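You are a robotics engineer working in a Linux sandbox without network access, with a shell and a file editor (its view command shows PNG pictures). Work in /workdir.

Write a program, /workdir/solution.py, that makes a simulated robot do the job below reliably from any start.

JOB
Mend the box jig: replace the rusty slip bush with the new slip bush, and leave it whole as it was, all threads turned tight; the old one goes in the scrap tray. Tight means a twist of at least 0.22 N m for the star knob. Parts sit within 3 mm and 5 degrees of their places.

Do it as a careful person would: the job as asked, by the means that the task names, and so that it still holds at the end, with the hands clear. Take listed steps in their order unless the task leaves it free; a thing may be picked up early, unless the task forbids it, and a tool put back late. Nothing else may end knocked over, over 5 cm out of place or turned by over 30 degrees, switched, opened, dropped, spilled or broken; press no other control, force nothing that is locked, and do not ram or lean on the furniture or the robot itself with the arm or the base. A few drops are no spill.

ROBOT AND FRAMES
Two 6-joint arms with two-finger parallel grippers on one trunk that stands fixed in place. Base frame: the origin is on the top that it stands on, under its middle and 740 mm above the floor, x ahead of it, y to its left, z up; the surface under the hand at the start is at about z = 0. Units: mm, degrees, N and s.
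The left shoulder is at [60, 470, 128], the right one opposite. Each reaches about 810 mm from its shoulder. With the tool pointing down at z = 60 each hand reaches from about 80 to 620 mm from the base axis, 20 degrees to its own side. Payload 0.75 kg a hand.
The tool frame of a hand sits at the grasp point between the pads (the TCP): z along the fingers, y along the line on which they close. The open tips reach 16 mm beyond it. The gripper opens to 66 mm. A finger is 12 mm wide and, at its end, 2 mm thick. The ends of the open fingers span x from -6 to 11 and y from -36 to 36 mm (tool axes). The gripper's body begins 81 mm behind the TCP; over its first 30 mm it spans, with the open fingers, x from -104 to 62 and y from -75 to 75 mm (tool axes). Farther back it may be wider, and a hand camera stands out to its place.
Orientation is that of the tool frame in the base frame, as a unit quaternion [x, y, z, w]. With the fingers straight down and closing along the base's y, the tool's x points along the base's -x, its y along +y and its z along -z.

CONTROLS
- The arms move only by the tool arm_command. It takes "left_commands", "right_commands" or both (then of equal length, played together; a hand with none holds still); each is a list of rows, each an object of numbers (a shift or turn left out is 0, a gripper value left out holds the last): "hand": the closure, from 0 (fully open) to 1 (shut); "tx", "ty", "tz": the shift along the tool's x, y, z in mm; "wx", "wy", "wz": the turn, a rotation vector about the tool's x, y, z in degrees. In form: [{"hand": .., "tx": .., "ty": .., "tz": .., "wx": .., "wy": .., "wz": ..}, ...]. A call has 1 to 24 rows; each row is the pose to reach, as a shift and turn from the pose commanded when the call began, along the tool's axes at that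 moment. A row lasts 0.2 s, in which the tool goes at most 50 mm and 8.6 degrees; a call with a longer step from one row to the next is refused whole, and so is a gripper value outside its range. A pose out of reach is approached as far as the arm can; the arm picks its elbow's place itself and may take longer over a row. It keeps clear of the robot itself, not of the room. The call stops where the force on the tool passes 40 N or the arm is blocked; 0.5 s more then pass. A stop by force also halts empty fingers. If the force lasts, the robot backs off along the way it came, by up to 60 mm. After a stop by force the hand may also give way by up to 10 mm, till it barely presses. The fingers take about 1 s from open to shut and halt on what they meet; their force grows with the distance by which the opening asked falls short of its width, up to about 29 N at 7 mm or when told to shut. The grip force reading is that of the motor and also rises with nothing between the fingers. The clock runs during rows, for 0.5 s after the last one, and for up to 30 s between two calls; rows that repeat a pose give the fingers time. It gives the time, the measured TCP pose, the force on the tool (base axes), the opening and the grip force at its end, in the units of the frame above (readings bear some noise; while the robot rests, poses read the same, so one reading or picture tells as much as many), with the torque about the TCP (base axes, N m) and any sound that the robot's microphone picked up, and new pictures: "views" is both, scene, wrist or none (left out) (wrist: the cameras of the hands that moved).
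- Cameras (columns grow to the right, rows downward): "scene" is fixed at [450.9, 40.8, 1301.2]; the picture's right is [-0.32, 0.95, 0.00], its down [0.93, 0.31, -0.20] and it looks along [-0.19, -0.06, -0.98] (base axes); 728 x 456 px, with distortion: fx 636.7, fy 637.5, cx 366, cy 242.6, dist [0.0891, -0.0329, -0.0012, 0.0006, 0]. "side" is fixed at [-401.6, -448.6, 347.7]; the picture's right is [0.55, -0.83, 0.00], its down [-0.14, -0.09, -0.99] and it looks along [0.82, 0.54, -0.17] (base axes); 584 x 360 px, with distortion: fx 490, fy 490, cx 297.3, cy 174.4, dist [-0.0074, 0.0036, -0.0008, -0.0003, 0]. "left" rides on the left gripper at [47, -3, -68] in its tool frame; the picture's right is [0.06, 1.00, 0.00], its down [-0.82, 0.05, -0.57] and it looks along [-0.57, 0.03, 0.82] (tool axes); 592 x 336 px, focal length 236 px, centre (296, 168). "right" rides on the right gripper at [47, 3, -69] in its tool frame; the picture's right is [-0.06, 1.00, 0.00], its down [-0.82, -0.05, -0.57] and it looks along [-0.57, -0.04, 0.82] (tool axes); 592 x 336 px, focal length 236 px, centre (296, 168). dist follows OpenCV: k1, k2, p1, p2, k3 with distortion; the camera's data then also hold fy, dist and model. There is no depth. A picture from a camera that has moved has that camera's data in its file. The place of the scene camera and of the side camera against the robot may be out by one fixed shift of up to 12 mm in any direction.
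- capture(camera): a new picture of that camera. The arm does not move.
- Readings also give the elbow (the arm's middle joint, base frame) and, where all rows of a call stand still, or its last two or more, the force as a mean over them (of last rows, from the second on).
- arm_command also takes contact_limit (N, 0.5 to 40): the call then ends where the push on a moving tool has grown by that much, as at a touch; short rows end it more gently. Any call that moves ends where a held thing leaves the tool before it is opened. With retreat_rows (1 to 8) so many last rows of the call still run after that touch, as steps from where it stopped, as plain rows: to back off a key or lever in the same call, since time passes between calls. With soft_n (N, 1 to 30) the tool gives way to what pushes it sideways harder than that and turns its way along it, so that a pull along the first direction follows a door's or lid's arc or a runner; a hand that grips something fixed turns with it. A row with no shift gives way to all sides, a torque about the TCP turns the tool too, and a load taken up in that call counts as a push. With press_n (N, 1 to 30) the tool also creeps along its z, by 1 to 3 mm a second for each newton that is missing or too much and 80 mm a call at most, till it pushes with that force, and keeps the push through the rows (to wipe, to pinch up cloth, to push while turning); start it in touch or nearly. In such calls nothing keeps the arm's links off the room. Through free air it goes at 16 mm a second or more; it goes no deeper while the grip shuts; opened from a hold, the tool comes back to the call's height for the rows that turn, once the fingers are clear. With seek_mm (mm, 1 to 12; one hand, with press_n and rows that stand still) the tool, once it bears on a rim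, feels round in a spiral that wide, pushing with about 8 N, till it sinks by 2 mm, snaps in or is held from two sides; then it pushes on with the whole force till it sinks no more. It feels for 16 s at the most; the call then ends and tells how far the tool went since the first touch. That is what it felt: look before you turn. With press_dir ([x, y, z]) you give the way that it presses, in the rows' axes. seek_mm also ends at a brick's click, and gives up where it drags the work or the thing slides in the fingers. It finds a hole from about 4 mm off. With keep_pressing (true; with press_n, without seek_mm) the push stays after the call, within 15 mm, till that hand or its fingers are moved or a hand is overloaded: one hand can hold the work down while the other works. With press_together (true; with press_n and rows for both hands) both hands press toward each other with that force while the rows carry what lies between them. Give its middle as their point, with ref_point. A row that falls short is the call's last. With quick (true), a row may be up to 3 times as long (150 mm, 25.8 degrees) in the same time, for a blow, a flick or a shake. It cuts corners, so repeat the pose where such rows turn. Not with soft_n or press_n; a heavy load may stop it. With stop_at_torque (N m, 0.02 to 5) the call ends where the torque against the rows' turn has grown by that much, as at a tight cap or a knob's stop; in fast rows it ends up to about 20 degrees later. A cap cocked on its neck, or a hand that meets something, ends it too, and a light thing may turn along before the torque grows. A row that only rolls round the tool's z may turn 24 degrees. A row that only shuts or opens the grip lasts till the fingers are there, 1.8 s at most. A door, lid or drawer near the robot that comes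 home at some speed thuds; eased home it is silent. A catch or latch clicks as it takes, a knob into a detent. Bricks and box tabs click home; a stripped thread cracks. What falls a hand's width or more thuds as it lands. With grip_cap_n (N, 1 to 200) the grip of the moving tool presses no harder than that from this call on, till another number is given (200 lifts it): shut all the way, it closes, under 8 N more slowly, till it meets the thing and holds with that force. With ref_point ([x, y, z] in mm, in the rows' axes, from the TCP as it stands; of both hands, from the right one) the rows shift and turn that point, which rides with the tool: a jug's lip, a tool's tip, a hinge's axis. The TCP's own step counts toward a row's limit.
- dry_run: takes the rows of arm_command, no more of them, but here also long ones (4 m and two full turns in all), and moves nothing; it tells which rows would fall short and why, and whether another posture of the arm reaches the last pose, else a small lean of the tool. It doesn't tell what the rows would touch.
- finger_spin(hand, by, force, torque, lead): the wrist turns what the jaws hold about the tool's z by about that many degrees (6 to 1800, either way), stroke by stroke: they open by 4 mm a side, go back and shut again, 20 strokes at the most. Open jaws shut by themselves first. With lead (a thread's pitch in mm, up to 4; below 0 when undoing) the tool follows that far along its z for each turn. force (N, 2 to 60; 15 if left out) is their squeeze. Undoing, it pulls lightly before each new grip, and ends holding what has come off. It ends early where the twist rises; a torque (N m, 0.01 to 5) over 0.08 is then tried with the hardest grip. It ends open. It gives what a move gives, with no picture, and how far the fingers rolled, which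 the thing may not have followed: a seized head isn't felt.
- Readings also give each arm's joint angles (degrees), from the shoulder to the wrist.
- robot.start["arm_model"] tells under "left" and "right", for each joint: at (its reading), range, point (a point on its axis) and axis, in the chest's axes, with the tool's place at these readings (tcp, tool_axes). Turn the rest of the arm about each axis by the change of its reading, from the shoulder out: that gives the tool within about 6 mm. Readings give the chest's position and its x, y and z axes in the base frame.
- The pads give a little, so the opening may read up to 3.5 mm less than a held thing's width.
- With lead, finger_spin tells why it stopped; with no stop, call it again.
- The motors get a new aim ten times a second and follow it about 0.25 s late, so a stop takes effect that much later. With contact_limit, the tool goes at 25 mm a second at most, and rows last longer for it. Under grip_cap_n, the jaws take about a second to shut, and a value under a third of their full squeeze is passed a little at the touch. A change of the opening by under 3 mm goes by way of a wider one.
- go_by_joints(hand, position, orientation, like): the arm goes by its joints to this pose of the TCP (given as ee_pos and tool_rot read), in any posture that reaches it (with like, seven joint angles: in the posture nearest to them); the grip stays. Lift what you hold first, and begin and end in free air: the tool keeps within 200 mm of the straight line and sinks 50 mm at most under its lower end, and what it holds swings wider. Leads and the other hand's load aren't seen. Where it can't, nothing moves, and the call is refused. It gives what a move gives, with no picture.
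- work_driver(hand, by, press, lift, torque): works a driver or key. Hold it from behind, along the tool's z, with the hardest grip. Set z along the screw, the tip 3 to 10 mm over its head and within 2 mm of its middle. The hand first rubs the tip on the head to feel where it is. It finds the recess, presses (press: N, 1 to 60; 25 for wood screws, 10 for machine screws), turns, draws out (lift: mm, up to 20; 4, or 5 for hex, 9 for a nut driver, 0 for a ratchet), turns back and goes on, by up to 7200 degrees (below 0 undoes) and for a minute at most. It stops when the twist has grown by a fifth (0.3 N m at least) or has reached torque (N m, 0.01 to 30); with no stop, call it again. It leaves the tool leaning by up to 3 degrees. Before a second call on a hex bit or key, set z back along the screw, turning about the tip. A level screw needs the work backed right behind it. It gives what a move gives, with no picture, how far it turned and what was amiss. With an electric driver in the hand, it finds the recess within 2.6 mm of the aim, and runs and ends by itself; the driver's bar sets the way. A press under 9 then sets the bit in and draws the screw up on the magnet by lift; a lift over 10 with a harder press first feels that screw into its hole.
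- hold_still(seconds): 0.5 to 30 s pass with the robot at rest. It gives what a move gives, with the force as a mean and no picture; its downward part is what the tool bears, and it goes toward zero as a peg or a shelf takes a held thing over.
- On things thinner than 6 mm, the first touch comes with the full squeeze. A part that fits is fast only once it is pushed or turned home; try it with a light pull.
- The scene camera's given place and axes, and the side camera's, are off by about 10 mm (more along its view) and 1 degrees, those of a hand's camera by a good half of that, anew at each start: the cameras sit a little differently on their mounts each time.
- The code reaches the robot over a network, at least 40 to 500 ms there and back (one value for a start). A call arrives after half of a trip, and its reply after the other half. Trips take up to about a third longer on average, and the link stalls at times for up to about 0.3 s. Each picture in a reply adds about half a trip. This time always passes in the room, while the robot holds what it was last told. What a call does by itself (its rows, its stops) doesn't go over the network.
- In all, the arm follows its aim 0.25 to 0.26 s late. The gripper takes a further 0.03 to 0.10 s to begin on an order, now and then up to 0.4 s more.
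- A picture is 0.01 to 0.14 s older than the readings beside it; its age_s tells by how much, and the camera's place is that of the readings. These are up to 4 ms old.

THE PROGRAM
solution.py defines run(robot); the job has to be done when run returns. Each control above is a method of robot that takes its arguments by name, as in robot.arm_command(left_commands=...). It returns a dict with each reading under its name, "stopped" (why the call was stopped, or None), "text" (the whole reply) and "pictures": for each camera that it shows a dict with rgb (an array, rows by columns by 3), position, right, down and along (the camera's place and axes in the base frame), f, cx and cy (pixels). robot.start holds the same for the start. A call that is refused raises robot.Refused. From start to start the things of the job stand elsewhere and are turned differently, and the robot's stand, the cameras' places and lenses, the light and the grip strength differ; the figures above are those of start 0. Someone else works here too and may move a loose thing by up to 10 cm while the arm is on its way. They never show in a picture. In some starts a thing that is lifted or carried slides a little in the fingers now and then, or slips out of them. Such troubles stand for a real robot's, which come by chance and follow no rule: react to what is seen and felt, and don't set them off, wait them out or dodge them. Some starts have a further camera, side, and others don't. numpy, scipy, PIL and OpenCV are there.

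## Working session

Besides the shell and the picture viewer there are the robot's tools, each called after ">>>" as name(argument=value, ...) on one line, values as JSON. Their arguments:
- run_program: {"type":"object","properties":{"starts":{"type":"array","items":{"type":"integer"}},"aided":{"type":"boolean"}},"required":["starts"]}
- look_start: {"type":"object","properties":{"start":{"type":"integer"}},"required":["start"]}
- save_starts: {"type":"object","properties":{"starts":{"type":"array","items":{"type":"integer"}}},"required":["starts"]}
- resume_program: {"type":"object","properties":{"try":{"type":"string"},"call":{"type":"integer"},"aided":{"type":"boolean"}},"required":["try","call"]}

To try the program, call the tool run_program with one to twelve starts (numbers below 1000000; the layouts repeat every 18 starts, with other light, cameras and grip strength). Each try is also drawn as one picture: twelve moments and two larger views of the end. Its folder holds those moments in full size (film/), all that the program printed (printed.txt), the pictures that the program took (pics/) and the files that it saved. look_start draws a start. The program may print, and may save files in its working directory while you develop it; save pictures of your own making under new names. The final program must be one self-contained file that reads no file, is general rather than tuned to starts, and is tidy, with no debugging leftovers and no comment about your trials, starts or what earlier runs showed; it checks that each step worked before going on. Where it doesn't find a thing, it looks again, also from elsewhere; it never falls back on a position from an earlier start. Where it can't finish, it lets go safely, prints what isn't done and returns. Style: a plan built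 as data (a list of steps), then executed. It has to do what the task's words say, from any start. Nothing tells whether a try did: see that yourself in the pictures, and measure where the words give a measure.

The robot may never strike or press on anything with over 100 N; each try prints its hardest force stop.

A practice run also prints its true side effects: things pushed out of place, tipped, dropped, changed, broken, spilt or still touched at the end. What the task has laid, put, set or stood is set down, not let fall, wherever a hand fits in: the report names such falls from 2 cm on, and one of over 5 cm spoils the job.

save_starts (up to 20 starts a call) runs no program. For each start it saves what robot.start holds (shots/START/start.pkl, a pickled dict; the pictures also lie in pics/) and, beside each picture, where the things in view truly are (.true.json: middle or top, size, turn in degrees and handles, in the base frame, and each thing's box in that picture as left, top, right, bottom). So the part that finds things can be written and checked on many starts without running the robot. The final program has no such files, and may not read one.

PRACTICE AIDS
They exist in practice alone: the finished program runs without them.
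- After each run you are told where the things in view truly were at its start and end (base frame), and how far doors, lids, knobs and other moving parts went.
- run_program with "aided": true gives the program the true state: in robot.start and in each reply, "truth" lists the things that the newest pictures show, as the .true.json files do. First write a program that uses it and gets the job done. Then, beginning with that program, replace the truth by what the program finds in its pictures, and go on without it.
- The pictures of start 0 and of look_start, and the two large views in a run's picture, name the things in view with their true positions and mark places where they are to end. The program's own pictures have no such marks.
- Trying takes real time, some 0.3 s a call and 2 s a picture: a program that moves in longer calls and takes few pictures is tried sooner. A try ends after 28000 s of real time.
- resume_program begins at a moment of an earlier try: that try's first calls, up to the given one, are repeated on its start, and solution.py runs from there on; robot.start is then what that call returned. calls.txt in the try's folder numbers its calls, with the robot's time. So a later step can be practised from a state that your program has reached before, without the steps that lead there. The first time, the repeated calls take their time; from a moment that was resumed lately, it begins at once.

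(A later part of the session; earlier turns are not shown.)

```bash
cd /workdir; sed -n 800,880p runs/029_start223/dbg.txt | cut -c1-220; echo ======; sed -n 640,765p runs/029_start233/dbg.txt | cut -c1-220
```

```text
recover  
  let_go  
    set_fingers 14.00  => #327 r v[ -61.4    6.   127.4 -178.     0.4] op 14.1 F[-0.3, -0.7, -0.5] Tz -0.02
    move v[ -61.4    6.   159.4 -178.     0.4] pace=10 => #328 r v[ -61.3    5.7  160.2 -178.     0.6] op 14.1 F[0.1, 0.5, -1.7] Tz 0.01
STATE 9 after call 328 real 821 cpu 83 clock 619.4
start_knob  
  fetch star knob _ 0 
    find star knob 
      fell_back star knob 
        stand_over [210.34 -88.49  97.5 ] 66 
          set_fingers 66.00  => #329 r v[ -61.3    6.1  162.6 -178.1    0.8] op 65.9 F[0.6, 0.3, -2.1] Tz -0.02
          travel v[  0.    0.  163.5   0.8   0. ] 
            move v[  0.    0.  163.5   0.8   0. ] pace=35 => #331 r v[ -0.4   0.8 164.8   1.1   0.1] op 65.9 F[-1.0, -2.7, -0.1] Tz 0.02
        sight star knob 
          pic 76 #332
          learn [ 0.3   0.08  0.54 -0.04  0.16 -0.18] (0.95, 554) sd [0.42 0.65 0.37 0.27 0.23 0.1 ]
        => False [ 0.   0.  97.5 -0.   0. ] TRUE ([-227.0, -2.0, 12.0], 167.0, 180)
      stand_over [148.72 -81.99   0.  ] 210 
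        set_fingers 66.00  => #333 r v[ -0.1   0.9 165.3   1.    0.1] op 65.9 F[-1.5, -1.1, -1.5] Tz -0.01
        travel v[-61.7   5.6 210.    0.8   0. ] 
          move v[-61.7   5.6 210.    0.8   0. ] pace=35 => #334 r v[-61.    6.2 211.1   0.9   0.4] op 65.9 F[0.7, -0.4, -2.3] Tz -0.04
      pic 77 #335
      learn [ 0.93  0.18 -0.37 -0.14  0.22 -0.03] (0.96, 504) sd [1.15 1.38 0.62 0.35 0.35 0.17]
      search star knob ()
      overview  
        travel v[ 115.2 -410.   288.    10.8    0. ] right 
          move v[ 115.2 -410.   288.    10.8    0. ] pace=35 => #336 r v[ 114.7 -409.8  288.5   10.7    0.3] op 65.9 F[-2.1, 0.6, -2.9] Tz -0.01
      search star knob ((0.63,v[-226.8   -1.5   23.8   54.2    0. ]))
      stand_over [-16.44 -86.88  23.81] 106 
        set_fingers 66.00  => #338 r v[ 115.2 -409.9  288.9   10.7    0.3] op 65.9 F[-1.9, -0.1, -2.4] Tz 0.02
        travel v[-216.3  -50.4  129.8  -89.2    0. ] 
          move v[-216.3  -50.4  129.8  -89.2    0. ] pace=35 => #340 r v[-216.9  -50.6  130.4  -89.5    0.2] op 65.9 F[0.3, -3.8, -0.1] Tz -0.01
      sight star knob 0 
        pic 78 #341
        track star knob (0.72,v[-228.2   -1.6   26.6   58.7    0.2])
      => True v[-228.2   -1.6   26.6   58.7    0.2] TRUE ([-227.0, -2.0, 12.0], 167.0, 180)
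    choose star knob ([-101.9  -50.9   17.1 -167.7   90. ],[-131.3  -57.3   17.1   12.3   90. ],[-104.   -62.2   17.1  147.3   90. ],[-124.7  -66.7   17.1   57.3   90. ]..) 48.00  => 15.0 right tool v[-236.    -4.9   19.
    pick star knob [-204.7   90.7    7.5   36.8   45. ] v[-228.2   -1.6   26.6   58.7    0.2] False 
      set_fingers 66.00  => #342 r v[-217.2  -50.   131.   -89.4    0.4] op 65.9 F[0.9, -2.5, 0.0] Tz -0.02
      travel v[-236.    -4.9   84.1   22.9   45. ] 
        move v[-234.9  -84.9  129.1   22.9   45. ] v[-236.    -4.9   84.1   22.9   45. ] pace=35 => #344 r v[-236.    -4.8   81.9   22.7   44.3] op 65.9 F[1.6, -3.4, 0.9] Tz -0.09
      sight star knob 
        pic 79 #345
        track star knob (0.63,v[-229.3   -2.8   25.9   58.3    0.3])
      => True v[-229.3   -2.8   25.9   58.3    0.3] TRUE ([-227.0, -2.0, 12.0], 167.0, 180)
      set_fingers 45.50  => #346 r v[-235.8   -3.4   83.2   22.7   44.7] op 45.0 F[0.9, -2.6, 1.0] Tz -0.03
      TEXT right hand out of reach, approached as far as the arm can: row 3 (row 3: the arm would meet the robot's body; short by 11.0 mm and 0.0 degrees)
      move v[-237.1   -6.1   42.4   22.5   45.1] pace=12.00 => #347 r v[-235.4   -6.5   61.9   22.7   45. ] op 45.0 F[-0.8, 1.2, 1.0] Tz -0.09
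    !! pick Trouble('the right hand has met something on its way')
  !! fetch Trouble('the right hand has met something on its way')
!! start_knob Trouble('the right hand has met something on its way')
PRINT Trying to start the star knob on its thread: the right hand has met something on its way.
recover  
  let_go  
    set_fingers 59.00  => #349 r v[-234.8   -8.3   61.7   22.5   44.8] op 58.0 F[1.6, -4.4, 1.2] Tz 0.0
    move v[-234.8   -8.3   93.7   22.5   44.8] pace=10 => #350 r v[-235.2   -8.    94.3   22.6   44.5] op 59.1 F[0.2, -0.2, -2.0] Tz 0.06
STATE 9 after call 350 real 871 cpu 89 clock 671.4
start_knob  
  fetch star knob _ 0 
    choose star knob ([-102.   -50.9   17.1 -167.5   90. ],[-131.3  -57.4   17.1   12.5   90. ],[-104.   -62.2   17.1  147.5   90. ],[-124.7  -66.8   17.1   57.5   90. ]..) 48.00  => 13.7 right tool v[-237.1   -6.1   18.
    pick star knob [-220.    85.5    7.5    0.8   45. ] v[-229.3   -2.8   25.9 -157.7    0.3] False 
      set_fingers 66.00  => #351 r v[-236.1   -7.9   95.7   22.3   44.4] op 65.9 F[0.5, 0.5, -1.5] Tz 0.05
      travel v[-237.1   -6.1   83.4 -157.5   45.1] 
        move v[-291.9  -65.3   95.7   22.3   44.4] v[-237.1   -6.1   83.4 -157.5   45.1] pace=35 => #353 r v[-238.4   -6.2   83.8 -157.8   45. ] op 65.9 F[1.0, -2.3, -0.5] Tz -0.1
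      sight star knob 
        pic 80 #354
        track star knob (0.73,v[-229.1   -2.5   27.5   58.7    0.2])
      => True v[-229.1   -2.5   27.5   58.7    0.2] TRUE ([-227.0, -2.0, 12.0], 167.0, 180)
      set_fingers 41.50  => #355 r v[-238.4   -5.1   83.6 -157.5   45. ] op 42.0 F[0.5, -2.2, 0.4] Tz -0.07
      TEXT right hand out of reach, approached as far as the arm can: row 3 (row 3: the arm would meet the robot's body; short by 7.0 mm and 0.0 degrees)
      move v[-236.9   -5.8   43.9 -157.2   45.1] pace=12.00 => #356 r v[-237.4   -6.6   60.6 -157.7   44.9] op 42.0 F[-1.2, 1.6, 0.7] Tz -0.06
    !! pick Trouble('the right hand has met something on its way')
  !! fetch Trouble('the right hand has met something on its way')
!! start_knob Trouble('the right hand has met something on its way')
PRINT Trying to start the star knob on its thread: the right hand has met something on its way.
recover  
  let_go  
    set_fingers 56.00  => #358 r v[-237.2   -7.4   60.3 -157.9   45. ] op 56.0 F[-0.1, 1.0, 0.3] Tz -0.05
    move v[-237.2   -7.4   92.3 -157.9   45. ] pace=10 => #359 r v[-237.5   -7.7   92.3 -157.6   44.7] op 56.0 F[0.2, 0.8, -2.4] Tz 0.08
STATE 9 after call 359 real 891 cpu 93 clock 690.9
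start_knob  
======
        move v[-80.5 137.3 230.  -66.2   0. ] pace=35 => #267 l v[-80.7 135.9 227.7 -66.3   0.3] op 66.0 F[-4.0, 8.4, -4.3] Tz 0.01
      pic 60 #268
      learn [20.42 -7.21  3.33 -0.43  3.97  1.48] (0.85, 695) sd [0. 0. 0. 0. 0. 0.]
      learn [ 0.01  0.04 -0.48  0.02  0.03  0.06] (0.85, 695) sd [0. 0. 0. 0. 0. 0.]
      set_fingers 66.00  => #269 l v[-60.4 128.4 231.3 -64.9   4. ] op 66.0 F[-2.2, 6.2, -3.1] Tz 0.02
      travel v[-123.4  311.2  210.     0.2    0. ] 
        move v[-123.4  311.2  210.     0.2    0. ] pace=35 => #270 l v[-123.2  309.4  209.1    0.1    0.1] op 66.0 F[1.8, -4.8, 2.5] Tz 0.01
    pic 61 #271
    search rusty slip bush ()
    stand_over [340 180   0] 210 
      set_fingers 66.00  => #272 l v[-123.4  310.2  209.1    0.1    0.1] op 66.0 F[1.3, -3.4, 1.6] Tz 0.0
      travel v[ -3.4 311.7 210.    0.2   0. ] 
        move v[ -3.4 311.7 210.    0.2   0. ] pace=35 => #273 l v[ -3.7 312.7 209.9   0.2   0.2] op 66.0 F[-3.7, 3.6, -2.6] Tz 0.01
    pic 62 #274
    search rusty slip bush ((0.00,v[ 41.2 149.3  36.   -1.8   0. ]))
    stand_over [100 180   0] 210 
      set_fingers 66.00  => #275 l v[ -3.2 312.4 210.4   0.2   0.2] op 66.0 F[-2.6, 3.0, -2.0] Tz 0.0
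      travel v[-243.4  310.7  210.     0.2    0. ] 
        move v[-243.4  310.7  210.     0.2    0. ] pace=35 => #276 l v[-242.8  311.5  209.7    0.2    0.2] op 66.0 F[1.0, -2.3, 0.4] Tz -0.03
    pic 63 #277
    search rusty slip bush ((0.62,[-264.3  168.8   10.8 -166.2   86.1]),(0.51,[-264.7  168.9   11.6 -146.3   89.9]))
    stand_over [78.43 38.18 10.83] 102 
      set_fingers 66.00  => #278 l v[-243.2  312.4  209.4    0.2    0.2] op 66.0 F[0.5, -3.0, 0.4] Tz 0.03
      travel v[-271.4  318.7  112.8  -87.3    0. ] 
        move v[-271.4  318.7  112.8  -87.3    0. ] pace=35 => #279 l v[-271.   317.6  113.2  -87.6    0.3] op 66.0 F[-0.3, -1.3, 2.5] Tz 0.04
    sight rusty slip bush 0 
      pic 64 #280
      track rusty slip bush (0.57,[-263.8  164.6    8.8 -168.7   86.1])
      search rusty slip bush ((0.51,[-262.4  144.4   -9.5 -173.8   61.8]),(0.24,[-293.7  148.9   12.  -149.1   90. ]))
    => True [-263.8  164.6    8.8 -168.7   86.1] TRUE ([-277.0, 162.0, 12.0], -56.0, 90)
  fetch rusty slip bush _ 
    choose rusty slip bush ([-30.4 245.6  16.   90.1  90. ],[-30.4 289.6  16.  -89.9  90. ],[-45.9 252.   16.   45.1  90. ],[-46.  283.1  16.  -44.9  90. ]..) 48.00  => 25.4 left tool v[-264.2  164.2   14.9   30.5   28. 
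    pick rusty slip bush [-336.5  130.4    1.     0.2   66. ] [-263.8  164.6    8.8   11.3   86.1] False 
      set_fingers 66.00  => #281 l v[-271.1  318.4  112.2  -87.6    0.1] op 66.0 F[0.5, -0.1, 2.1] Tz 0.0
      travel v[-264.2  164.2   79.9   30.5   28. ] 
        move v[-264.2  164.2   79.9   30.5   28. ] pace=35 => #283 l v[-263.3  163.8   80.1   30.3   27.9] op 66.0 F[-0.5, 3.0, 0.2] Tz -0.09
      sight rusty slip bush 
        pic 65 #284
        track rusty slip bush (0.44,[-263.3  168.     6.9 -165.6   86.1])
        search rusty slip bush ((0.40,[-263.4  168.6   10.1 -151.8   89.9]))
      => True [-263.3  168.     6.9 -165.6   86.1] TRUE ([-277.0, 162.0, 12.0], -56.0, 90)
      set_fingers 31  => #285 l v[-262.7  162.6   80.6   30.4   28. ] op 30.9 F[-1.0, 3.0, 1.3] Tz -0.02
      move v[-263.7  167.5   37.    33.9   28. ] pace=12.00 => #286 l v[-263.5  167.2   36.6   33.7   27.8] op 30.9 F[-0.2, -0.7, 1.6] Tz -0.05
      sight rusty slip bush 
        pic 66 #287
        track rusty slip bush (0.29,[-262.9  167.5    8.8 -164.1   85.8])
        search rusty slip bush ((0.39,[-263.2  167.6   10.7 -145.5   89.8]))
      => True [-262.9  167.5    8.8 -164.1   85.8] TRUE ([-277.0, 162.0, 12.0], -56.0, 90)
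      move v[-263.2  167.1   15.    34.7   28.2] pace=12.00 => #288 l v[-262.4  166.8   18.2   34.3   28.6] op 30.1 F[1.1, 5.2, 12.4] Tz -0.05
    !! pick Trouble('the left hand has met something on its way')
  !! fetch Trouble('the left hand has met something on its way')
!! scrap Trouble('the left hand has met something on its way')
PRINT Trying to put the rusty bush in the scrap tray: the left hand has met something on its way.
recover  
  let_go  
    set_fingers 44.10  => #289 l v[-265.2  170.6   18.6   34.4   28.7] op 41.5 F[-0.5, 17.2, 22.5] Tz 0.11
    move v[-265.2  170.6   50.6   34.4   28.7] pace=10 => #290 l v[-265.   170.5   51.8   34.4   28.5] op 44.0 F[0.6, 1.5, -3.0] Tz 0.05
STATE 6 after call 290 real 733 cpu 79 clock 568.1
scrap  
  fetch rusty slip bush _ 
    choose rusty slip bush ([-30.4 245.6  16.   90.1  90. ],[-30.4 289.6  16.  -89.9  90. ],[-45.9 252.   16.   45.1  90. ],[-46.  283.1  16.  -44.9  90. ]..) 48.00  => 20.3 left tool v[-266.2  165.1   17.4 -144.9   40.2
    pick rusty slip bush [-350.9  130.3    4.7    0.2   54. ] [-262.9  167.5    8.8 -164.1   85.8] False 
      set_fingers 66.00  => #291 l v[-265.3  170.2   53.2   34.2   28.5] op 66.0 F[-0.8, 0.6, -2.4] Tz 0.06
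      travel v[-266.2  165.1   82.4 -144.9   40.2] 
        move v[-208.5  113.8   53.2   34.2   28.5] v[-266.2  165.1   82.4 -144.9   40.2] pace=35 => #293 l v[-265.8  164.1   83.2 -145.    40.2] op 66.0 F[1.3, -4.6, -1.8] Tz 0.02
      sight rusty slip bush 
        pic 67 #294
        track rusty slip bush (0.57,[-263.7  166.    12.6 -163.5   85.9])
      => True [-263.7  166.    12.6 -163.5   85.9] TRUE ([-277.0, 162.0, 12.0], -56.0, 90)
      set_fingers 31  => #295 l v[-266.1  164.6   83.3 -145.    40.2] op 30.9 F[0.8, -4.5, -1.3] Tz -0.02
      move v[-267.   163.5   45.1 -144.2   40.1] pace=12.00 => #296 l v[-266.5  164.    44.1 -144.7   39.9] op 30.9 F[0.1, -0.4, 2.2] Tz -0.05
      sight rusty slip bush 
        pic 68 #297
        track rusty slip bush (0.51,[-265.   165.    12.7 -163.1   85.8])
      => True [-265.   165.    12.7 -163.1   85.8] TRUE ([-277.0, 162.0, 12.0], -56.0, 90)
      move v[-268.3  162.5   21.3 -144.2   40.2] pace=12.00 => #298 l v[-267.4  162.4   21.7 -144.2   40.2] op 30.8 F[3.3, 2.3, 6.9] Tz 0.0
      set_fingers 0  => #299 l v[-267.   161.3   21.4 -144.    40.3] op 15.0 F[3.1, 0.5, 6.7] Tz -0.08
      lift_out rusty slip bush [-351.   132.     4.4    0.    53.9] 
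        TEXT left hand out of reach, approached as far as the arm can: row 2 (row 2: the arm would meet the robot's body; short by 3.0 mm and 0.0 degrees)
        move v[-267.   161.3   53.4 -144.    40.3] pace=4 free=False contact_limit=30 => #300 l v[-268.2  161.5   25.  -144.    40.5] op 15.0 F[-1.1, 1.0, -3.9] Tz 0.04
        see_grip  
          pic 69 #301
          fit see_grip (0.14, 14)
          fit see_grip (0.52, 45)
        => held [  2.65  -0.43   2.74   0.35 140.64   0.05] at [-268.3  162.1   21.2   44.2  100.2] TRUE ([-280.0, 159.0, 16.0], -58.0, 90)
    => True
  carry_over ([-30.4 245.6  16.   90.1  90. ],[-30.4 289.6  16.  -89.9  90. ],[-45.9 252.   16.   45.1  90. ],[-46.  283.1  16.  -44.9  90. ]..) 80 
  !! carry_over Trouble('the rusty slip bush sits too badly in the hand to be placed')
!! scrap Trouble('the rusty slip bush sits too badly in the hand to be placed')
PRINT Trying to put the rusty bush in the scrap tray: the rusty slip bush sits too badly in the hand to be placed.
recover  
  TEXT left hand out of reach, approached as far as the arm can: row 1 (row 1: the arm would meet the robot's body; short by 6.0 mm and 1.0 degrees)
  move v[-268.2  161.5   45.  -144.    40.5] pace=5 free=False => #303 l v[-268.4  162.2   26.3 -144.2   40.4] op 15.0 F[0.7, 0.3, -4.1] Tz 0.09
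!! recover Trouble('a move fell short (out of reach)')
PRINT Trying to put the rusty bush in the scrap tray: a move fell short (out of reach).
recover  
  TEXT left hand out of reach, approached as far as the arm can: row 1 (row 1: the arm would meet the robot's body; short by 6.0 mm and 1.0 degrees)
  move v[-268.4  162.2   46.3 -144.2   40.4] pace=5 free=False => #305 l v[-268.2  163.4   26.1 -143.9   40. ] op 15.0 F[1.1, 0.0, -2.4] Tz -0.01
!! recover Trouble('a move fell short (out of reach)')
PRINT Trying to put the rusty bush in the scrap tray: a move fell short (out of reach).
recover  
  TEXT left hand out of reach, approached as far as the arm can: row 1 (row 1: the arm would meet the robot's body; short by 5.0 mm and 0.0 degrees)
  move v[-268.2  163.4   46.1 -143.9   40. ] pace=5 free=False => #307 l v[-268.2  164.3   26.1 -143.9   39.9] op 15.0 F[0.0, 0.4, -3.2] Tz 0.05
!! recover Trouble('a move fell short (out of reach)')
PRINT Trying to put the rusty bush in the scrap tray: a move fell short (out of reach).
withdraw  
  recover  
    SLIDE? rusty slip bush [-2.46 -4.36 14.51] -> [ 0.9  -3.47 17.22] tilt 90 -> 117
    move v[-268.2  164.3   46.1 -143.9   39.9] pace=5 free=False => #309 l v[-266.2  168.2   37.7 -143.3   39.2] op 15.0 F[0.8, 0.9, -9.4] Tz 0.1
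    set_down ([-217.9  214.    12.     2.4   90. ],[-174.   215.9   12.  -177.6   90. ],[-212.2  229.8   12.   -42.6   90. ],[-181.1  231.1   12.  -132.6   90. ]..) 
      carry_over ([-217.9  214.    12.     2.4   90. ],[-174.   215.9   12.  -177.6   90. ],[-212.2  229.8   12.   -42.6   90. ],[-181.1  231.1   12.  -132.6   90. ]..) 35 
        travel v[-180.5  231.2   50.8 -132.9   50.6] 
        !! travel Trouble('there is no clear way for the left hand')
      !! carry_over Trouble('there is no clear way for the left hand')
    !! set_down Trouble('there is no clear way for the left hand')
  !! recover Trouble('there is no clear way for the left hand')
  lower [-266.3  168.9   18.7   50.7  101.5] 
    move v[-266.2  168.2   30.5 -143.3   39.2] pace=10 free=True => #310 l v[-265.7  167.3   33.7 -143.5   39.4] op 15.0 F[1.5, 1.4, 7.3] Tz -0.09
    SLIDE? rusty slip bush [ 2.29 -3.98 17.38] -> [-2.24 -4.12 14.86] tilt 120 -> 91
    move v[-266.2  168.2   19.5 -143.3   39.2] pace=2.50 free=False => #311 l v[-265.2  166.5   21.8 -142.9   39.5] op 15.0 F[2.4, -0.3, 8.5] Tz -0.02
  let_go  
    set_fingers 29.00  => #312 l v[-268.   169.9   22.3 -143.2   39.7] op 26.9 F[0.8, 13.7, 21.5] Tz 0.17
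    move v[-268.   169.9   54.3 -143.2   39.7] pace=10 => #313 l v[-268.2  170.    55.7 -143.8   39.7] op 28.9 F[-0.2, 0.4, -3.0] Tz 0.07
  travel v[-24.7 631.6 287.9  -9.8   0. ] left 
    move v[-24.7 631.6 287.9  -9.8   0. ] pace=35 => #315 l v[-25.5 630.6 287.8  -9.9   0.2] op 28.9 F[-2.9, -0.4, -3.5] Tz -0.04
PRINT Not done: put the rusty bush in the scrap tray; fit the new bush; put the keeper bar back; start the star knob on its thread.
```

```bash
cd /workdir; sed -n 464,700p runs/029_start232/dbg.txt | grep -v -E "pic |learn|set_fingers" | cut -c1-200 | head -150
```

```text
PRINT Trying to fit the new bush: the new slip bush has slipped out of the fingers.
recover  
  let_go  
    move v[  91.8 -101.7  148.2  111.5    0.6] pace=10 => #195 r v[  91.8 -102.1  149.   111.4    0.5] op 14.1 F[0.2, 0.1, -1.6] Tz 0.05
STATE 7 after call 195 real 579 cpu 72 clock 421.8
fit new slip bush 
  find new slip bush 
    fell_back new slip bush 
    stand_over [ 274.31 -101.22    0.  ] 210 
      travel v[  91.9 -101.3  210.     0.2    0. ] 
        move v[  91.9 -101.3  210.     0.2    0. ] pace=35 => #197 r v[  91.5 -101.1  210.     0.3    0.3] op 65.9 F[-0.2, 0.4, -1.7] Tz 0.03
    search new slip bush ((0.61,[ 84.1 -79.9  12.   10.2  90. ]),(0.31,[ 180.2 -190.9   12.   -12.3   90. ]))
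    stand_over [266.59 -79.79  12.  ] 102 
      travel v[ 84.1 -79.9 114.   62.3   0. ] 
        move v[ 84.1 -79.9 114.   62.3   0. ] pace=35 => #200 r v[ 83.8 -81.2 114.2  62.    0.1] op 65.9 F[0.8, 0.1, 1.4] Tz 0.03
    sight new slip bush 0 
      track new slip bush (0.50,[ 83.6 -79.3  12.3  14.5  89.9])
      search new slip bush ((0.49,[ 83.6 -79.3  12.3  14.2  89.9]),(0.33,v[143.7 285.   35.3   7.4   0.1]))
    => True [ 83.6 -79.3  12.3  14.5  89.9] TRUE ([101.0, -75.0, 12.0], 103.0, 90)
  fetch new slip bush _ 36 
    choose new slip bush ([-119.5  -69.7    0.     0.2    0. ],[-114.    89.3    0.     0.2    0. ],[-126.1  134.3    0.     0.2    0. ],[-143.1 -210.8    0.     0.2    0. ]..) 48.00  => None
    choose new slip bush ([-100.   -79.9   12.   152.4   90. ],[-139.   -59.5   12.   -27.6   90. ],[-113.   -90.7   12.   107.4   90. ],[-140.5  -76.3   12.    17.4   90. ]..) 48.00  => 18.4 right to
    pick new slip bush [-174.7   -0.9    4.  -179.8   90. ] [  83.6  -79.3   12.3 -165.5   89.9] False 
      travel v[  87.5  -78.4   85.3 -166.9    0.1] 
        move v[  87.5  -78.4   85.3 -166.9    0.1] pace=35 => #203 r v[  87.7  -77.8   84.8 -166.8    0.2] op 65.9 F[0.7, 1.0, 1.5] Tz 0.0
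      sight new slip bush 
        track new slip bush (0.91,[ 82.4 -78.5  12.3  13.1  90. ])
      => True [ 82.4 -78.5  12.3  13.1  90. ] TRUE ([101.0, -75.0, 12.0], 103.0, 90)
      move v[  86.3  -77.6   44.3 -166.9    0. ] pace=12.00 => #206 r v[  85.8  -77.4   44.3 -166.9    0.2] op 30.7 F[1.1, -0.2, 2.3] Tz 0.01
      sight new slip bush 
        fit look (0.49, 98)
        fit look (0.49, 100)
        track new slip bush (0.85,[ 81.4 -78.8  12.3  13.1  90. ])
      => True [ 81.4 -78.8  12.3  13.1  90. ] TRUE ([101.0, -75.0, 12.0], 103.0, 90)
      move v[  85.3  -77.9   20.3 -166.9    0. ] pace=12.00 => #208 r v[  85.5  -77.4   20.4 -166.9    0.1] op 30.7 F[-0.5, 0.7, 1.6] Tz -0.04
      lift_out new slip bush [-175.4   -1.3    4.2  -89.    90. ] 
        move v[  85.4  -77.4   51.6 -166.9    0.1] pace=4 free=False contact_limit=30 => #210 r v[  85.2  -77.8   50.  -166.9    0.3] op 14.8 F[0.2, -0.5, -3.9] Tz 0.02
        see_grip  
          fit look (0.41, 80)
          fit look (0.42, 82)
          fit see_grip (0.31, 43)
          fit see_grip (0.45, 54)
        => held [ -3.6    0.34  11.03   0.13 -95.27  -0.06] at [ 81.7 -79.   39.   14.4  95.4] TRUE ([101.0, -74.0, 42.0], 102.0, 90)
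    => True
    set_down ([-100.   -79.9   12.   152.4   90. ],[-139.   -59.5   12.   -27.6   90. ],[-113.   -90.7   12.   107.4   90. ],[-140.5  -76.3   12.    17.4   90. ]..) 
      carry_over ([-100.   -79.9   12.   152.4   90. ],[-139.   -59.5   12.   -27.6   90. ],[-113.   -90.7   12.   107.4   90. ],[-140.5  -76.3   12.    17.4   90. ]..) 35 
        travel v[-128.9  -86.8   58.3 -117.6    5.3] 
          move v[  85.4 -157.8  130.  -166.9    0.3] v[ -72.1 -143.2  138.3 -117.6    5.3] v[-128.9  -86.8   58.3 -117.6    5.3] pace=25 => #212 r v[-129.1  -87.    58.5 -117.7    5.2] op 14.8 F[-0.6,
        see_grip  
          fit see_grip (0.53, 67)
          fit see_grip (0.74, 103)
        => held [ -1.51   0.07   7.34   0.64 -89.46   0.36] at [-129.4  -87.8   51.1 -114.6   84.3] TRUE ([-120.0, -73.0, 51.0], 153.0, 85)
      lower [-129.7  -89.2   12.  -146.5   90. ] 
        move v[-129.1  -87.8   27.3 -117.     0.6] pace=10 free=True => #214 r v[-129.4  -87.4   27.3 -117.     0.6] op 14.8 F[-0.1, -3.4, -0.9] Tz 0.01
        move v[-129.1  -87.8   16.3 -117.     0.6] pace=2.50 free=False => #215 r v[-129.3  -86.4   20.5 -116.9    0.1] op 14.8 F[0.5, -1.7, 10.2] Tz -0.05
      let_go 45 
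        move v[-128.9  -86.2   65.7 -116.8    0.1] pace=10 => #218 r v[-128.5  -85.3   64.9 -116.7    0.3] op 28.9 F[-0.1, 0.6, -2.7] Tz -0.02
      sight new slip bush 
        track new slip bush (0.90,[-133.2  -87.1   12.    62.4   90. ])
      => True [-133.2  -87.1   12.    62.4   90. ] TRUE ([-123.0, -71.0, 12.0], 153.0, 90)
    choose new slip bush ([-119.5  -69.7    0.     0.2    0. ],[-111.    89.3    0.     0.2    0. ],[-129.1  131.3    0.     0.2    0. ],[-140.1 -213.8    0.     0.2    0. ]..) 48.00  => None
    choose new slip bush ([ -97.5  -69.    12.  -178.2   90. ],[-141.5  -70.4   12.     1.8   90. ],[-103.5  -84.8   12.   136.8   90. ],[-134.6  -85.8   12.    46.8   90. ]..) 48.00  => 27.9 right to
    pick new slip bush [-178.    -0.9   20.4    0.2   54. ] [-133.2  -87.1   12.  -146.5   90. ] False 
      travel v[-123.8  -69.1   81.7 -117.6   36. ] 
        move v[-123.8  -69.1   81.7 -117.6   36. ] pace=35 => #221 r v[-125.   -69.3   84.1 -117.7   36.1] op 65.9 F[-1.0, 3.8, -1.5] Tz -0.07
      sight new slip bush 
        track new slip bush (0.83,[-132.3  -85.3   12.    62.4   90. ])
      => True [-132.3  -85.3   12.    62.4   90. ] TRUE ([-123.0, -71.0, 12.0], 153.0, 90)
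      move v[-122.8  -67.3   40.7 -117.6   36. ] pace=12.00 => #224 r v[-123.6  -66.9   41.8 -117.8   36.2] op 38.9 F[0.5, -0.3, 2.3] Tz -0.08
      sight new slip bush 
        track new slip bush (0.77,[-133.2  -84.9   12.    62.4   90. ])
      => True [-133.2  -84.9   12.    62.4   90. ] TRUE ([-123.0, -71.0, 12.0], 153.0, 90)
      move v[-123.7  -66.8   16.7 -117.6   36. ] pace=12.00 => #226 r v[-124.4  -66.5   17.3 -117.8   36. ] op 38.9 F[-1.4, -0.1, 1.8] Tz -0.07
      lift_out new slip bush [-177.8   -1.5   20.1    0.4   54.1] 
        move v[-124.4  -66.7   48.9 -117.8   35.9] pace=4 free=False contact_limit=30 => #228 r v[-124.1  -66.8   48.4 -118.1   36. ] op 22.6 F[0.2, 0.6, -3.9] Tz 0.06
        see_grip  
          fit see_grip (0.76, 71)
        => held [ -20.33    0.25   -9.06   -0.48 -124.15    0.  ] at [-134.1  -86.1   43.7 -121.4   88.2] TRUE ([-125.0, -71.0, 43.0], 153.0, 90)
    => True
    set_down ([ -97.5  -69.    12.  -178.2   90. ],[-141.5  -70.4   12.     1.8   90. ],[-103.5  -84.8   12.   136.8   90. ],[-134.6  -85.8   12.    46.8   90. ]..) 
      carry_over ([ -97.5  -69.    12.  -178.2   90. ],[-141.5  -70.4   12.     1.8   90. ],[-103.5  -84.8   12.   136.8   90. ],[-134.6  -85.8   12.    46.8   90. ]..) 35 
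        travel v[-119.7  -69.7   50.9 -133.6   34.1] 
          move v[-119.7  -69.7   50.9 -133.6   34.1] pace=25 => #230 r v[-120.   -70.    49.5 -133.4   34.3] op 22.6 F[1.0, -4.0, -0.4] Tz 0.11
        see_grip  
          fit see_grip (0.78, 72)
        => held [ -20.31    0.26   -9.06   -0.64 -123.96   -0.28] at [-134.8  -86.1   45.6 -141.    89.7] TRUE ([-122.0, -73.0, 44.0], 137.0, 92)
      lower [-134.6  -85.8   12.  -162.1   90. ] 
        move v[-119.7  -69.7   23.8 -133.9   34. ] pace=10 free=True => #232 r v[-119.9  -69.9   23.  -133.6   33.8] op 22.6 F[-0.4, 0.3, 1.3] Tz -0.07
        move v[-119.7  -69.7   12.8 -133.9   34. ] pace=2.50 free=False => #233 r v[-119.7  -68.2   17.  -133.9   34.4] op 22.6 F[-0.4, -1.5, 8.6] Tz -0.1
      let_go 45 
        move v[-119.8  -67.9   62.5 -133.8   34.2] pace=10 => #236 r v[-120.2  -67.8   64.4 -134.3   34.3] op 36.6 F[-0.2, -0.7, -3.5] Tz 0.06
      sight new slip bush 
        track new slip bush (0.84,[-134.6  -84.1   12.    49.3   90. ])
      => True [-134.6  -84.1   12.    49.3   90. ] TRUE ([-121.0, -72.0, 12.0], 137.0, 90)
    choose new slip bush ([-119.5  -69.7    0.     0.2    0. ],[-114.    92.3    0.     0.2    0. ],[-123.1  137.3    0.     0.2    0. ],[-140.1 -210.8    0.     0.2    0. ]..) 48.00  => None
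    choose new slip bush ([ -97.5  -69.    12.  -178.    90. ],[-141.5  -70.5   12.     2.    90. ],[-103.5  -84.7   12.   137.    90. ],[-134.5  -85.8   12.    47.    90. ]..) 48.00  => 28.9 right to
    pick new slip bush [-191.    -0.9    4.7    0.2   54. ] [-134.6  -84.1   12.    49.3   90. ] False 
      travel v[-131.5  -80.5   85.2   49.3   36. ] 
        move v[-176.7 -123.7   86.7 -134.5   34.3] v[-131.5  -80.5   85.2   49.3   36. ] pace=35 => #240 r v[-132.6  -79.4   87.5   49.1   36.1] op 65.5 F[0.0, -3.0, 0.1] Tz -0.03
      sight new slip bush 
        track new slip bush (0.62,[-128.6  -78.1   12.    46.8   90. ])
      => True [-128.6  -78.1   12.    46.8   90. ] TRUE ([-121.0, -72.0, 12.0], 137.0, 90)
      move v[-125.3  -74.7   44.2   46.8   36. ] pace=12.00 => #243 r v[-125.8  -75.9   43.6   46.5   36. ] op 30.7 F[-0.1, 0.2, 2.1] Tz -0.09
      sight new slip bush 
        track new slip bush (0.52,[-129.9  -79.6   12.    46.8   90. ])
      => True [-129.9  -79.6   12.    46.8   90. ] TRUE ([-121.0, -72.0, 12.0], 137.0, 90)
      move v[-126.7  -76.1   20.2   46.8   36. ] pace=12.00 => #245 r v[-127.2  -76.4   20.2   46.3   35.9] op 30.7 F[0.2, 0.5, 1.9] Tz -0.09
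      let_go  
        move v[-127.2  -76.5   52.    46.5   36. ] pace=10 => #248 r v[-127.5  -75.9   51.9   46.2   35.9] op 36.6 F[1.0, 0.0, -2.7] Tz 0.08
    => False
    choose new slip bush ([-119.5  -69.7    0.     0.2    0. ],[-111.    86.3    0.     0.2    0. ],[-135.1  125.2    0.     0.2    0. ],[-140.1 -213.8    0.     0.2    0. ]..) 48.00  => None
    choose new slip bush ([ -97.5  -69.2   12.  -178.7   90. ],[-141.5  -70.2   12.     1.3   90. ],[-103.6  -84.9   12.   136.3   90. ],[-134.7  -85.6   12.    46.3   90. ]..) 48.00  => 26.4 right to
    pick new slip bush [-178.    -0.9   -0.1    0.2   54. ] [-129.9  -79.6   12.  -162.1   90. ] False 
      travel v[-130.   -79.7   81.7 -133.2   36. ] 
        move v[-126.9 -154.6   74.1   45.9   36. ] v[-130.   -79.7   81.7 -133.2   36. ] pace=35 => #251 r v[-129.7  -80.6   81.2 -133.7   36. ] op 65.5 F[1.6, -2.5, -0.1] Tz 0.03
      sight new slip bush 
        track new slip bush (0.85,[-135.2  -83.3   12.    46.8   90. ])
      => True [-135.2  -83.3   12.    46.8   90. ] TRUE ([-121.0, -72.0, 12.0], 137.0, 90)
      move v[-135.3  -83.4   40.7 -133.2   36. ] pace=12.00 => #254 r v[-135.3  -82.1   41.  -133.5   35.9] op 30.7 F[-1.2, 0.4, 1.3] Tz -0.11
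      sight new slip bush 
        track new slip bush (0.80,[-133.1  -82.5   12.    49.3   90. ])
      => True [-133.1  -82.5   12.    49.3   90. ] TRUE ([-121.0, -72.0, 12.0], 137.0, 90)
      move v[-133.2  -82.6   16.7 -130.7   36. ] pace=12.00 => #256 r v[-133.   -82.3   17.3 -130.5   36. ] op 30.7 F[-0.6, 0.1, 1.3] Tz -0.08
      let_go  
        move v[-133.   -82.8   48.4 -130.4   36. ] pace=10 => #259 r v[-132.4  -82.6   48.6 -130.6   36. ] op 36.6 F[0.1, 0.1, -3.3] Tz 0.08
    => False
    choose new slip bush ([-119.5  -69.7    0.     0.2    0. ],[-111.    86.3    0.     0.2    0. ],[-129.1  128.3    0.     0.2    0. ],[-140.1 -213.8    0.     0.2    0. ]..) 48.00  => None
    choose new slip bush ([ -97.5  -69.1   12.  -178.3   90. ],[-141.5  -70.4   12.     1.7   90. ],[-103.5  -84.8   12.   136.7   90. ],[-134.6  -85.7   12.    46.7   90. ]..) 48.00  => 24.4 right to
    pick new slip bush [-190.7   -0.9   30.5 -179.8   90. ] [-133.1  -82.5   12.   139.3   90. ] False 
      travel v[-111.6  -60.7   84.7   49.3   15. ] 
        move v[-111.4 -140.7   84.7   49.3   15. ] v[-111.6  -60.7   84.7   49.3   15. ] pace=35 => #262 r v[-111.   -60.1   84.3   49.3   14.7] op 65.5 F[0.5, -2.7, -0.8] Tz -0.02
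      sight new slip bush 
        track new slip bush (0.83,[-133.1  -82.5   12.    49.3   90. ])
      => True [-133.1  -82.5   12.    49.3   90. ] TRUE ([-121.0, -71.0, 12.0], 137.0, 90)
      move v[-111.6  -60.7   43.7   49.3   15. ] pace=12.00 => #265 r v[-110.5  -60.7   44.7   49.6   14.8] op 38.5 F[0.2, 0.1, 1.8] Tz 0.05
      sight new slip bush 
        track new slip bush (0.74,[-133.2  -81.1   12.    49.3   90. ])
      => True [-133.2  -81.1   12.    49.3   90. ] TRUE ([-121.0, -71.0, 12.0], 137.0, 90)
      move v[-111.7  -59.3   19.7   49.3   15. ] pace=12.00 => #267 r v[-111.4  -59.4   20.9   49.4   14.9] op 38.9 F[1.7, -1.2, 7.9] Tz 0.04
      lift_out new slip bush [-190.6   -1.9   30.4 -147.8   90. ] 
        move v[-111.1  -60.    51.4   49.3   14.7] pace=4 free=False contact_limit=30 => #269 r v[-110.6  -61.4   49.2   49.4   14.3] op 22.6 F[0.3, 0.7, -4.4] Tz -0.06
        see_grip  
          fit see_grip (0.19, 25)
          fit see_grip (0.52, 67)
        => held [33.39 -0.12 10.2   0.42 86.54 -0.92] at [-134.2  -84.7   39.5  125.9   86.4] TRUE ([-122.0, -72.0, 42.0], 140.0, 90)
    => True
    set_down ([ -97.5  -69.1   12.  -178.3   90. ],[-141.5  -70.4   12.     1.7   90. ],[-103.5  -84.8   12.   136.7   90. ],[-134.6  -85.7   12.    46.7   90. ]..) 
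      carry_over ([ -97.5  -69.1   12.  -178.3   90. ],[-141.5  -70.4   12.     1.7   90. ],[-103.5  -84.8   12.   136.7   90. ],[-134.6  -85.7   12.    46.7   90. ]..) 35 
        travel v[-111.1  -78.1   55.2  -44.1    3.5] 
          move v[-167.1 -117.6   49.5   49.4   14.3] v[-111.1  -78.1   55.2  -44.1    3.5] pace=25 => #271 r v[-111.3  -78.9   53.7  -43.8    3.3] op 22.6 F[-0.4, -3.4, 0.0] Tz -0.04
```

```bash
cd /workdir; cat dev/fake.py; cat dev/t20.py; ls runs/029_start232/*.pkl; cat dev/hooks.py
```

```text
import sys,re; sys.path.insert(0,'/workdir/dev')
from util import *
g=load('p1_geom','p2_vision','p3_arm','p4_things','p5_job'); globals().update({k:v for k,v in g.items() if not k.startswith('__')})
things={t.name:t for t in (OLD,NEW,BAR,KNOB,TRAY)}
class FR:
    class Refused(Exception): pass
def fake(d,state=None):
    d=d if d.startswith('/') else '/workdir/runs/'+d
    fs=sorted(glob.glob(d+'/state_*.pkl'),key=lambda f:int(f[:-4].split('_')[-1]))
    st=pickle.load(open(fs[-1] if state is None else f'{d}/state_{state}.pkl','rb'))
    s=int(d.split('start')[-1]); r=FR(); r.start=dict(pickle.load(open('/workdir/shots/0/start.pkl','rb'))); r.start.update(st['start'])
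    j=Job(r); j.__dict__.update(st['plain'])
    for a,x in zip(j.arms,st['arms']): a.__dict__.update(x)
    j.arm=j.arms[st['arm']]; j.bench.__dict__.update(st['bench'])
    j.places={things[n]:p for n,p in st['places'].items()}; j.seated={things[n] for n in st['seated']}; j.K=st['K']
    return j
def at(j,e):
    j.places={things[n]:p for n,p in e['places'].items()}; j.seated={things[n] for n in e['seated']}; j.hole=e['hole'] or 0.0
    v=View(e['pic']); v.camera=e['camera']; v.hidden=e['hidden']; return v
def rel(j,p):
    f=inverse(j.jig)@p
    if f[2,2]<-0.3: f=f@turn(Y,180); t='v'
    else: t=''
    return t+str(np.r_[f[:3,3],yaw_of(f),angle_between(f[:3,2],Z)].round(1))
def truth(j,e,thing):
    t=[t for t in e['truth'] or [] if t['name']==thing.name and 'centre' in t]
    return (np.array(t[0]['centre'])-j.K,t[0]['tilt']) if t else None
from fake import *
from collections import Counter
def why(j,part,place,target,leeway=LEAN,top=6):
    j.places[part]=place; j.seated.discard(part); ob=j.obstacles(but=part); rows=[]
    floor=surface(part.shape,place)[:,2].min()
    for arm in j.arms:
        for grip,cost in grips(part,place,target,leeway):
            width=girth(part,grip); tips=carry(grip,grid((-1,9),(-width/2-8,width/2+8),[16]))
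            for spin in np.arange(0,360,max(part.period,15)):
                spun=place@turn(Z,spin); tool=spun@grip
                if tool[2,2]>-0.45 or abs(tool[2,1])>0.5: continue
                tip=carry(spun,tips)[:,2].min()-floor
                reach=norm(arm.to_wrist(lifted(tool,part.entry+12)))
                play,f,b=berth(tool,width,ob)
                ok=reach<=595 and arm.posture_for(tool) is not None and arm.posture_for(lifted(tool,part.entry+12)) is not None
                rows.append((min(f,b,tip+2,595-reach)-(0 if ok else 5),arm.side,rel(j,tool),f'tip {tip:.1f} reach {reach:.0f} play {play} f {f:.1f} b {b:.1f} ik {ok}'))
    rows.sort(key=lambda r:-r[0])
    for r in rows[:top]: print('   ',f'{r[0]:.1f}',*r[1:])
if __name__=='__main__':
    for d,i,part in (('024_start43',23,OLD),('024_start46',24,OLD),('024_start47',28,OLD)):
        j=fake(d); L=pickle.load(open(f'/workdir/runs/{d}/log.pkl','rb')); e=L[i]; v=at(j,e); j.hold=None
        p=max([track(v,part,j.places[part])]+j.sightings(v,part),key=by_merit).place if d[-2:]!='47' else j.jig@shift(80,96,12)@turn(Z,13)@turn(Y,90)@shift(0,0,-18)
        print(d,j.jig[:2,3],rel(j,p),p[:3,2]); why(j,part,p,p)
runs/029_start232/log.pkl
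runs/029_start232/state_0_0.pkl
runs/029_start232/state_1_5.pkl
runs/029_start232/state_2_12.pkl
runs/029_start232/state_3_73.pkl
runs/029_start232/state_4_81.pkl
runs/029_start232/state_5_96.pkl
runs/029_start232/state_6_119.pkl
runs/029_start232/state_6_99.pkl
runs/029_start232/state_7_159.pkl
runs/029_start232/state_7_172.pkl
runs/029_start232/state_7_195.pkl
runs/029_start232/state_7_334.pkl
runs/029_start232/state_7_481.pkl
runs/029_start232/state_7_510.pkl
"""dev only: logging wrappers"""
import sys, time, pickle, functools, traceback
import numpy as np
np.set_printoptions(precision=2, suppress=True, linewidth=220)
T0=time.time()
def install(g):
    Job,Arm,Link,View=g['Job'],g['Arm'],g['Link'],g['View']
    out=open('dbg.txt','w',buffering=1); S=dict(depth=0,job=None,truth={},calls=0,pics=[])
    def P(*a): print('  '*S['depth']+' '.join(str(x) for x in a),file=out)
    g['DBG']=P
    def short(x):
        if isinstance(x,np.ndarray) and x.shape==(4,4):
            j=S['job'].jig if S['job'] is not None and S['job'].jig is not None else np.eye(4)
            f=g['inverse'](j)@x
            if f[2,2]<-0.3 and abs(np.linalg.det(f[:3,:3])-1)<1e-3: f=f@g['turn'](g['Y'],180); t='v'
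            else: t=''
            return t+str(np.r_[f[:3,3],g['yaw_of'](f),g['angle_between'](f[:3,2],g['Z'])].round(1))
        if hasattr(x,'name'): return x.name
        if hasattr(x,'side'): return x.side
        if isinstance(x,(list,tuple)): return '('+','.join(short(y) for y in x[:4])+('..' if len(x)>4 else '')+')'
        if isinstance(x,(float,np.floating)): return f'{x:.2f}'
        if isinstance(x,(View,)) or callable(x): return '_'
        if isinstance(x,np.ndarray) and x.size>12: return 'arr'
        return str(x)
    def wrap(cls,name,after=None,pre=True):
        f=getattr(cls,name)
        @functools.wraps(f)
        def w(self,*a,**k):
            if cls is Job: S['job']=self
            head=f"{name} {' '.join(short(x) for x in a)} {' '.join(f'{n}={short(v)}' for n,v in k.items())}"
            if pre: P(head); S['depth']+=1
            try: r=f(self,*a,**k)
            except Exception as e:
                if pre: S['depth']-=1
                P('!!',name,repr(e)); raise
            if pre: S['depth']-=1
            if after: P(('=> ' if pre else head+' => ')+after(self,r,*a))
            return r
        setattr(cls,name,w)
    def tru(t):
        v=S['truth'].get(t.name)
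        return '' if v is None else f' TRUE {v}'
    def armst(a):
        L=a.link.last
        return f"#{S['calls']} {a.side[0]} {short(a.tool)} op {a.opening} F{L[a.side+'_wrist_force']} Tz {L[a.side+'_torque'][2]}"+(f" STOP {L['stopped']}" if L.get('stopped') else '')
    for n in 'nudge lower withdraw stand_over survey undo_knob set_aside find_rusty scrap fit start_knob tighten finish recover fetch lift_out let_go set_down put_in carry_over find overview travel fell_back'.split():
        if hasattr(Job,n): wrap(Job,n)
    wrap(Job,'pick',lambda s,r,*a:str(r)); wrap(Job,'grip_knob',lambda s,r,*a:short(r))
    wrap(Job,'choose',lambda s,r,*a:'None' if r is None else f'{r.merit:.1f} {r.arm.side} tool '+short(r.place@r.grip),pre=False)
    wrap(Job,'sight',lambda s,r,t,*a:f"{r} {short(s.places.get(t))}{tru(t)}")
    wrap(Job,'see_grip',lambda s,r,*a:'held '+str(g['untwist'](g['inverse'](s.hold.grip)@g['turn'](g['Y'],180)))+' at '+short(s.arm.tool@g['inverse'](s.hold.grip))+tru(s.hold.part))
    for n in('move','roll','seek','set_fingers'): wrap(Arm,n,lambda s,r,*a:armst(s),pre=False)
    wrap(Arm,'find_mount',lambda s,r:str(r),pre=False)
    lp=Arm.learn_pose
    def learn(self,T,sp): P('learn',g['gap'](T,self.tool),S.get('fit'),'sd',np.sqrt(np.diag(sp))); lp(self,T,sp)
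    Arm.learn_pose=learn
    lo=View.locate
    def loc(self,*a,**k):
        r=lo(self,*a,**k); S['fit']=(round(float(r.support),2),r.count)
        if sys._getframe(1).f_code.co_name in('see_grip',) or (sys._getframe(1).f_code.co_name=='look' and r.support<=0.66 and r.count>40): P('fit',sys._getframe(1).f_code.co_name,S['fit'])
        return r
    View.locate=loc
    se=g['search']
    def search(view,thing,*a,**k):
        r=se(view,thing,*a,**k); P('search',thing.name,short(r[:2])); return r
    g['search']=search
    tk=g['track']
    def track(view,thing,last):
        r=tk(view,thing,last); P('track',thing.name,short(r)); return r
    g['track']=track
    ro=g['route']
    def route(*a):
        t=time.process_time(); r=ro(*a); t=time.process_time()-t
        if t>2: P(f'SLOW route {t:.1f}')
        return r
    g['route']=route
    lk=Arm.look
    def look(self):
        v=lk(self); j=S['job']
        S['pics'].append(dict(tag=f"#{S['calls']}",pic=self.link.last['pictures'][self.side],camera=v.camera,hidden=v.hidden.copy(),mount=self.mount,opening=self.opening,truth=self.link.last.get('truth'),J=j.jig,hold=None if not j.hold else (j.hold.part.name,j.hold.grip),places={t.name:p for t,p in j.places.items()},seated=[t.name for t in j.seated],hole=j.hole))
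        P(f"pic {len(S['pics'])-1} #{S['calls']}"); return v
    Arm.look=look
    ca=Link.call
    def call(self,name,**k):
        S['calls']+=1; r=ca(self,name,**k)
        for t in r.get('truth') or []:
            if 'centre' in t:
                if t['name']=='star knob' and 'K' not in S: S['K']=np.array(t['centre'])*(1,1,0)
                S['truth'][t['name']]=((np.array(t['centre'])-S.get('K',0)).tolist(),t['yaw'],t['tilt'])
        j=S['job']
        if j is not None and j.hold and name!='capture' and 'K' in S:
            t=[t for t in r.get('truth') or [] if t['name']==j.hold.part.name and 'centre' in t]
            if t:
                c=g['carry'](g['inverse'](g['inverse'](j.jig)@j.hold.arm.tool),np.array(t[0]['centre'])-S['K']); key=j.hold.part.name
                tl=t[0]['tilt']; o=S.get('inhand')
                if o and o[0]==key and o[3]==S['calls']-1-S.get('ncap',0) and (np.linalg.norm(c-o[1])>2.5) and np.linalg.norm(j.hold.arm.tool[:3,3]-o[4])<60: P('SLIDE?',key,o[1],'->',c,'tilt',o[2],'->',tl)
                S['inhand']=(key,c,tl,S['calls'],j.hold.arm.tool[:3,3]); S['ncap']=0
        elif name=='capture': S['ncap']=S.get('ncap',0)+1
        for t in r.get('truth') or []:
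            if 'centre' in t and t['name'] in ('new slip bush','rusty slip bush','keeper bar','star knob','scrap tray') and 'K' in S:
                o=S.setdefault('seen',{}).get(t['name']); c=np.array(t['centre'])-S['K']; S['seen'][t['name']]=c
                if o is not None and np.linalg.norm(c-o)>4 and not (j and j.hold and j.hold.part.name==t['name']): P('MOVED',t['name'],o,'->',c,'tilt',t['tilt'],'call',S['calls'])
        extra=[l for l in r.get('text','').split('\n') if l and not l.startswith(('left_','right_','chest','clock','truth','fingers rolled'))]
        extra=[l for l in extra if 'joints allow a turn' not in l and 'stops so far' not in l]
        if extra and name!='capture': P('TEXT',' | '.join(extra)[:300])
        if S['calls']-S.get('base',0)>S.get('limit',700): raise RuntimeError('too many calls')
        return r
    Link.call=call
    for i,st in enumerate(g['PLAN']): g['PLAN'][i]=st._replace(skill=getattr(Job,st.skill.__name__))
    things={t.name:t for t in (g[n] for n in 'OLD NEW BAR KNOB TRAY JIG'.split())}
    import copy, os
    def dump(j,name):
        d={k:v for k,v in j.__dict__.items() if k not in('link','arms','arm','bench','places','seated','hold')}
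        st=dict(calls=S['calls'],K=S.get('K'),plain=d,arms=[{k:v for k,v in a.__dict__.items() if k!='link'} for a in j.arms],arm=j.arms.index(j.arm),bench=j.bench.__dict__,places={t.name:p for t,p in j.places.items()},seated=[t.name for t in j.seated],hold=None if not j.hold else (j.hold.part.name,j.hold.grip),start={k:j.link.last[k] for k in('arm_model','chest position')})
        pickle.dump(st,open(f'state_{name}_{S["calls"]}.pkl','wb')); P(f'STATE {name} after call {S["calls"]} real {time.time()-T0:.0f} cpu {time.process_time():.0f} clock {j.link.last["clock"]}')
    def restore(robot,path):
        st=pickle.load(open(path,'rb')); robot.start.update(st['start']); j=Job0(robot)
        j.__dict__.update(st['plain'])
        for a,d in zip(j.arms,st['arms']): a.__dict__.update(d)
        j.arm=j.arms[st['arm']]; j.bench.__dict__.update(st['bench'])
        j.places={things[n]:p for n,p in st['places'].items()}; j.seated={things[n] for n in st['seated']}
        j.hold=None if not st['hold'] else g['Hold'](j.arm,things[st['hold'][0]],st['hold'][1])
        S['calls']=S['base']=st['calls']; S['job']=j
        if st['K'] is not None: S['K']=st['K']
        return j
    Job0=Job; g['restore']=restore; g['dump']=dump; g['S']=S; g['short']=short; g['armst']=armst
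    def snap(i,f):
        def w(j,*a): dump(j,str(i)); S['step']=i; return f(j,*a)
        return w
    for i,st in enumerate(g['PLAN']): g['PLAN'][i]=st._replace(skill=snap(i,st.skill))
    run0=g['run']
    def run(robot):
        if 'experiment' in g: return g['experiment'](robot)
        if 'RESUME' in g:
            path,first=g['RESUME']; g['Job']=lambda r:restore(r,path); del g['PLAN'][:first]
        run0(robot)
    def run2(robot):
        pr=print
        def both(*a,**k): pr(*a,**k); P('PRINT',*a)
        g['print']=both
        try: run(robot)
        except Exception: P(traceback.format_exc()); raise
        finally: pickle.dump(S['pics'],open('log.pkl','wb'))
    g['run']=run2
```

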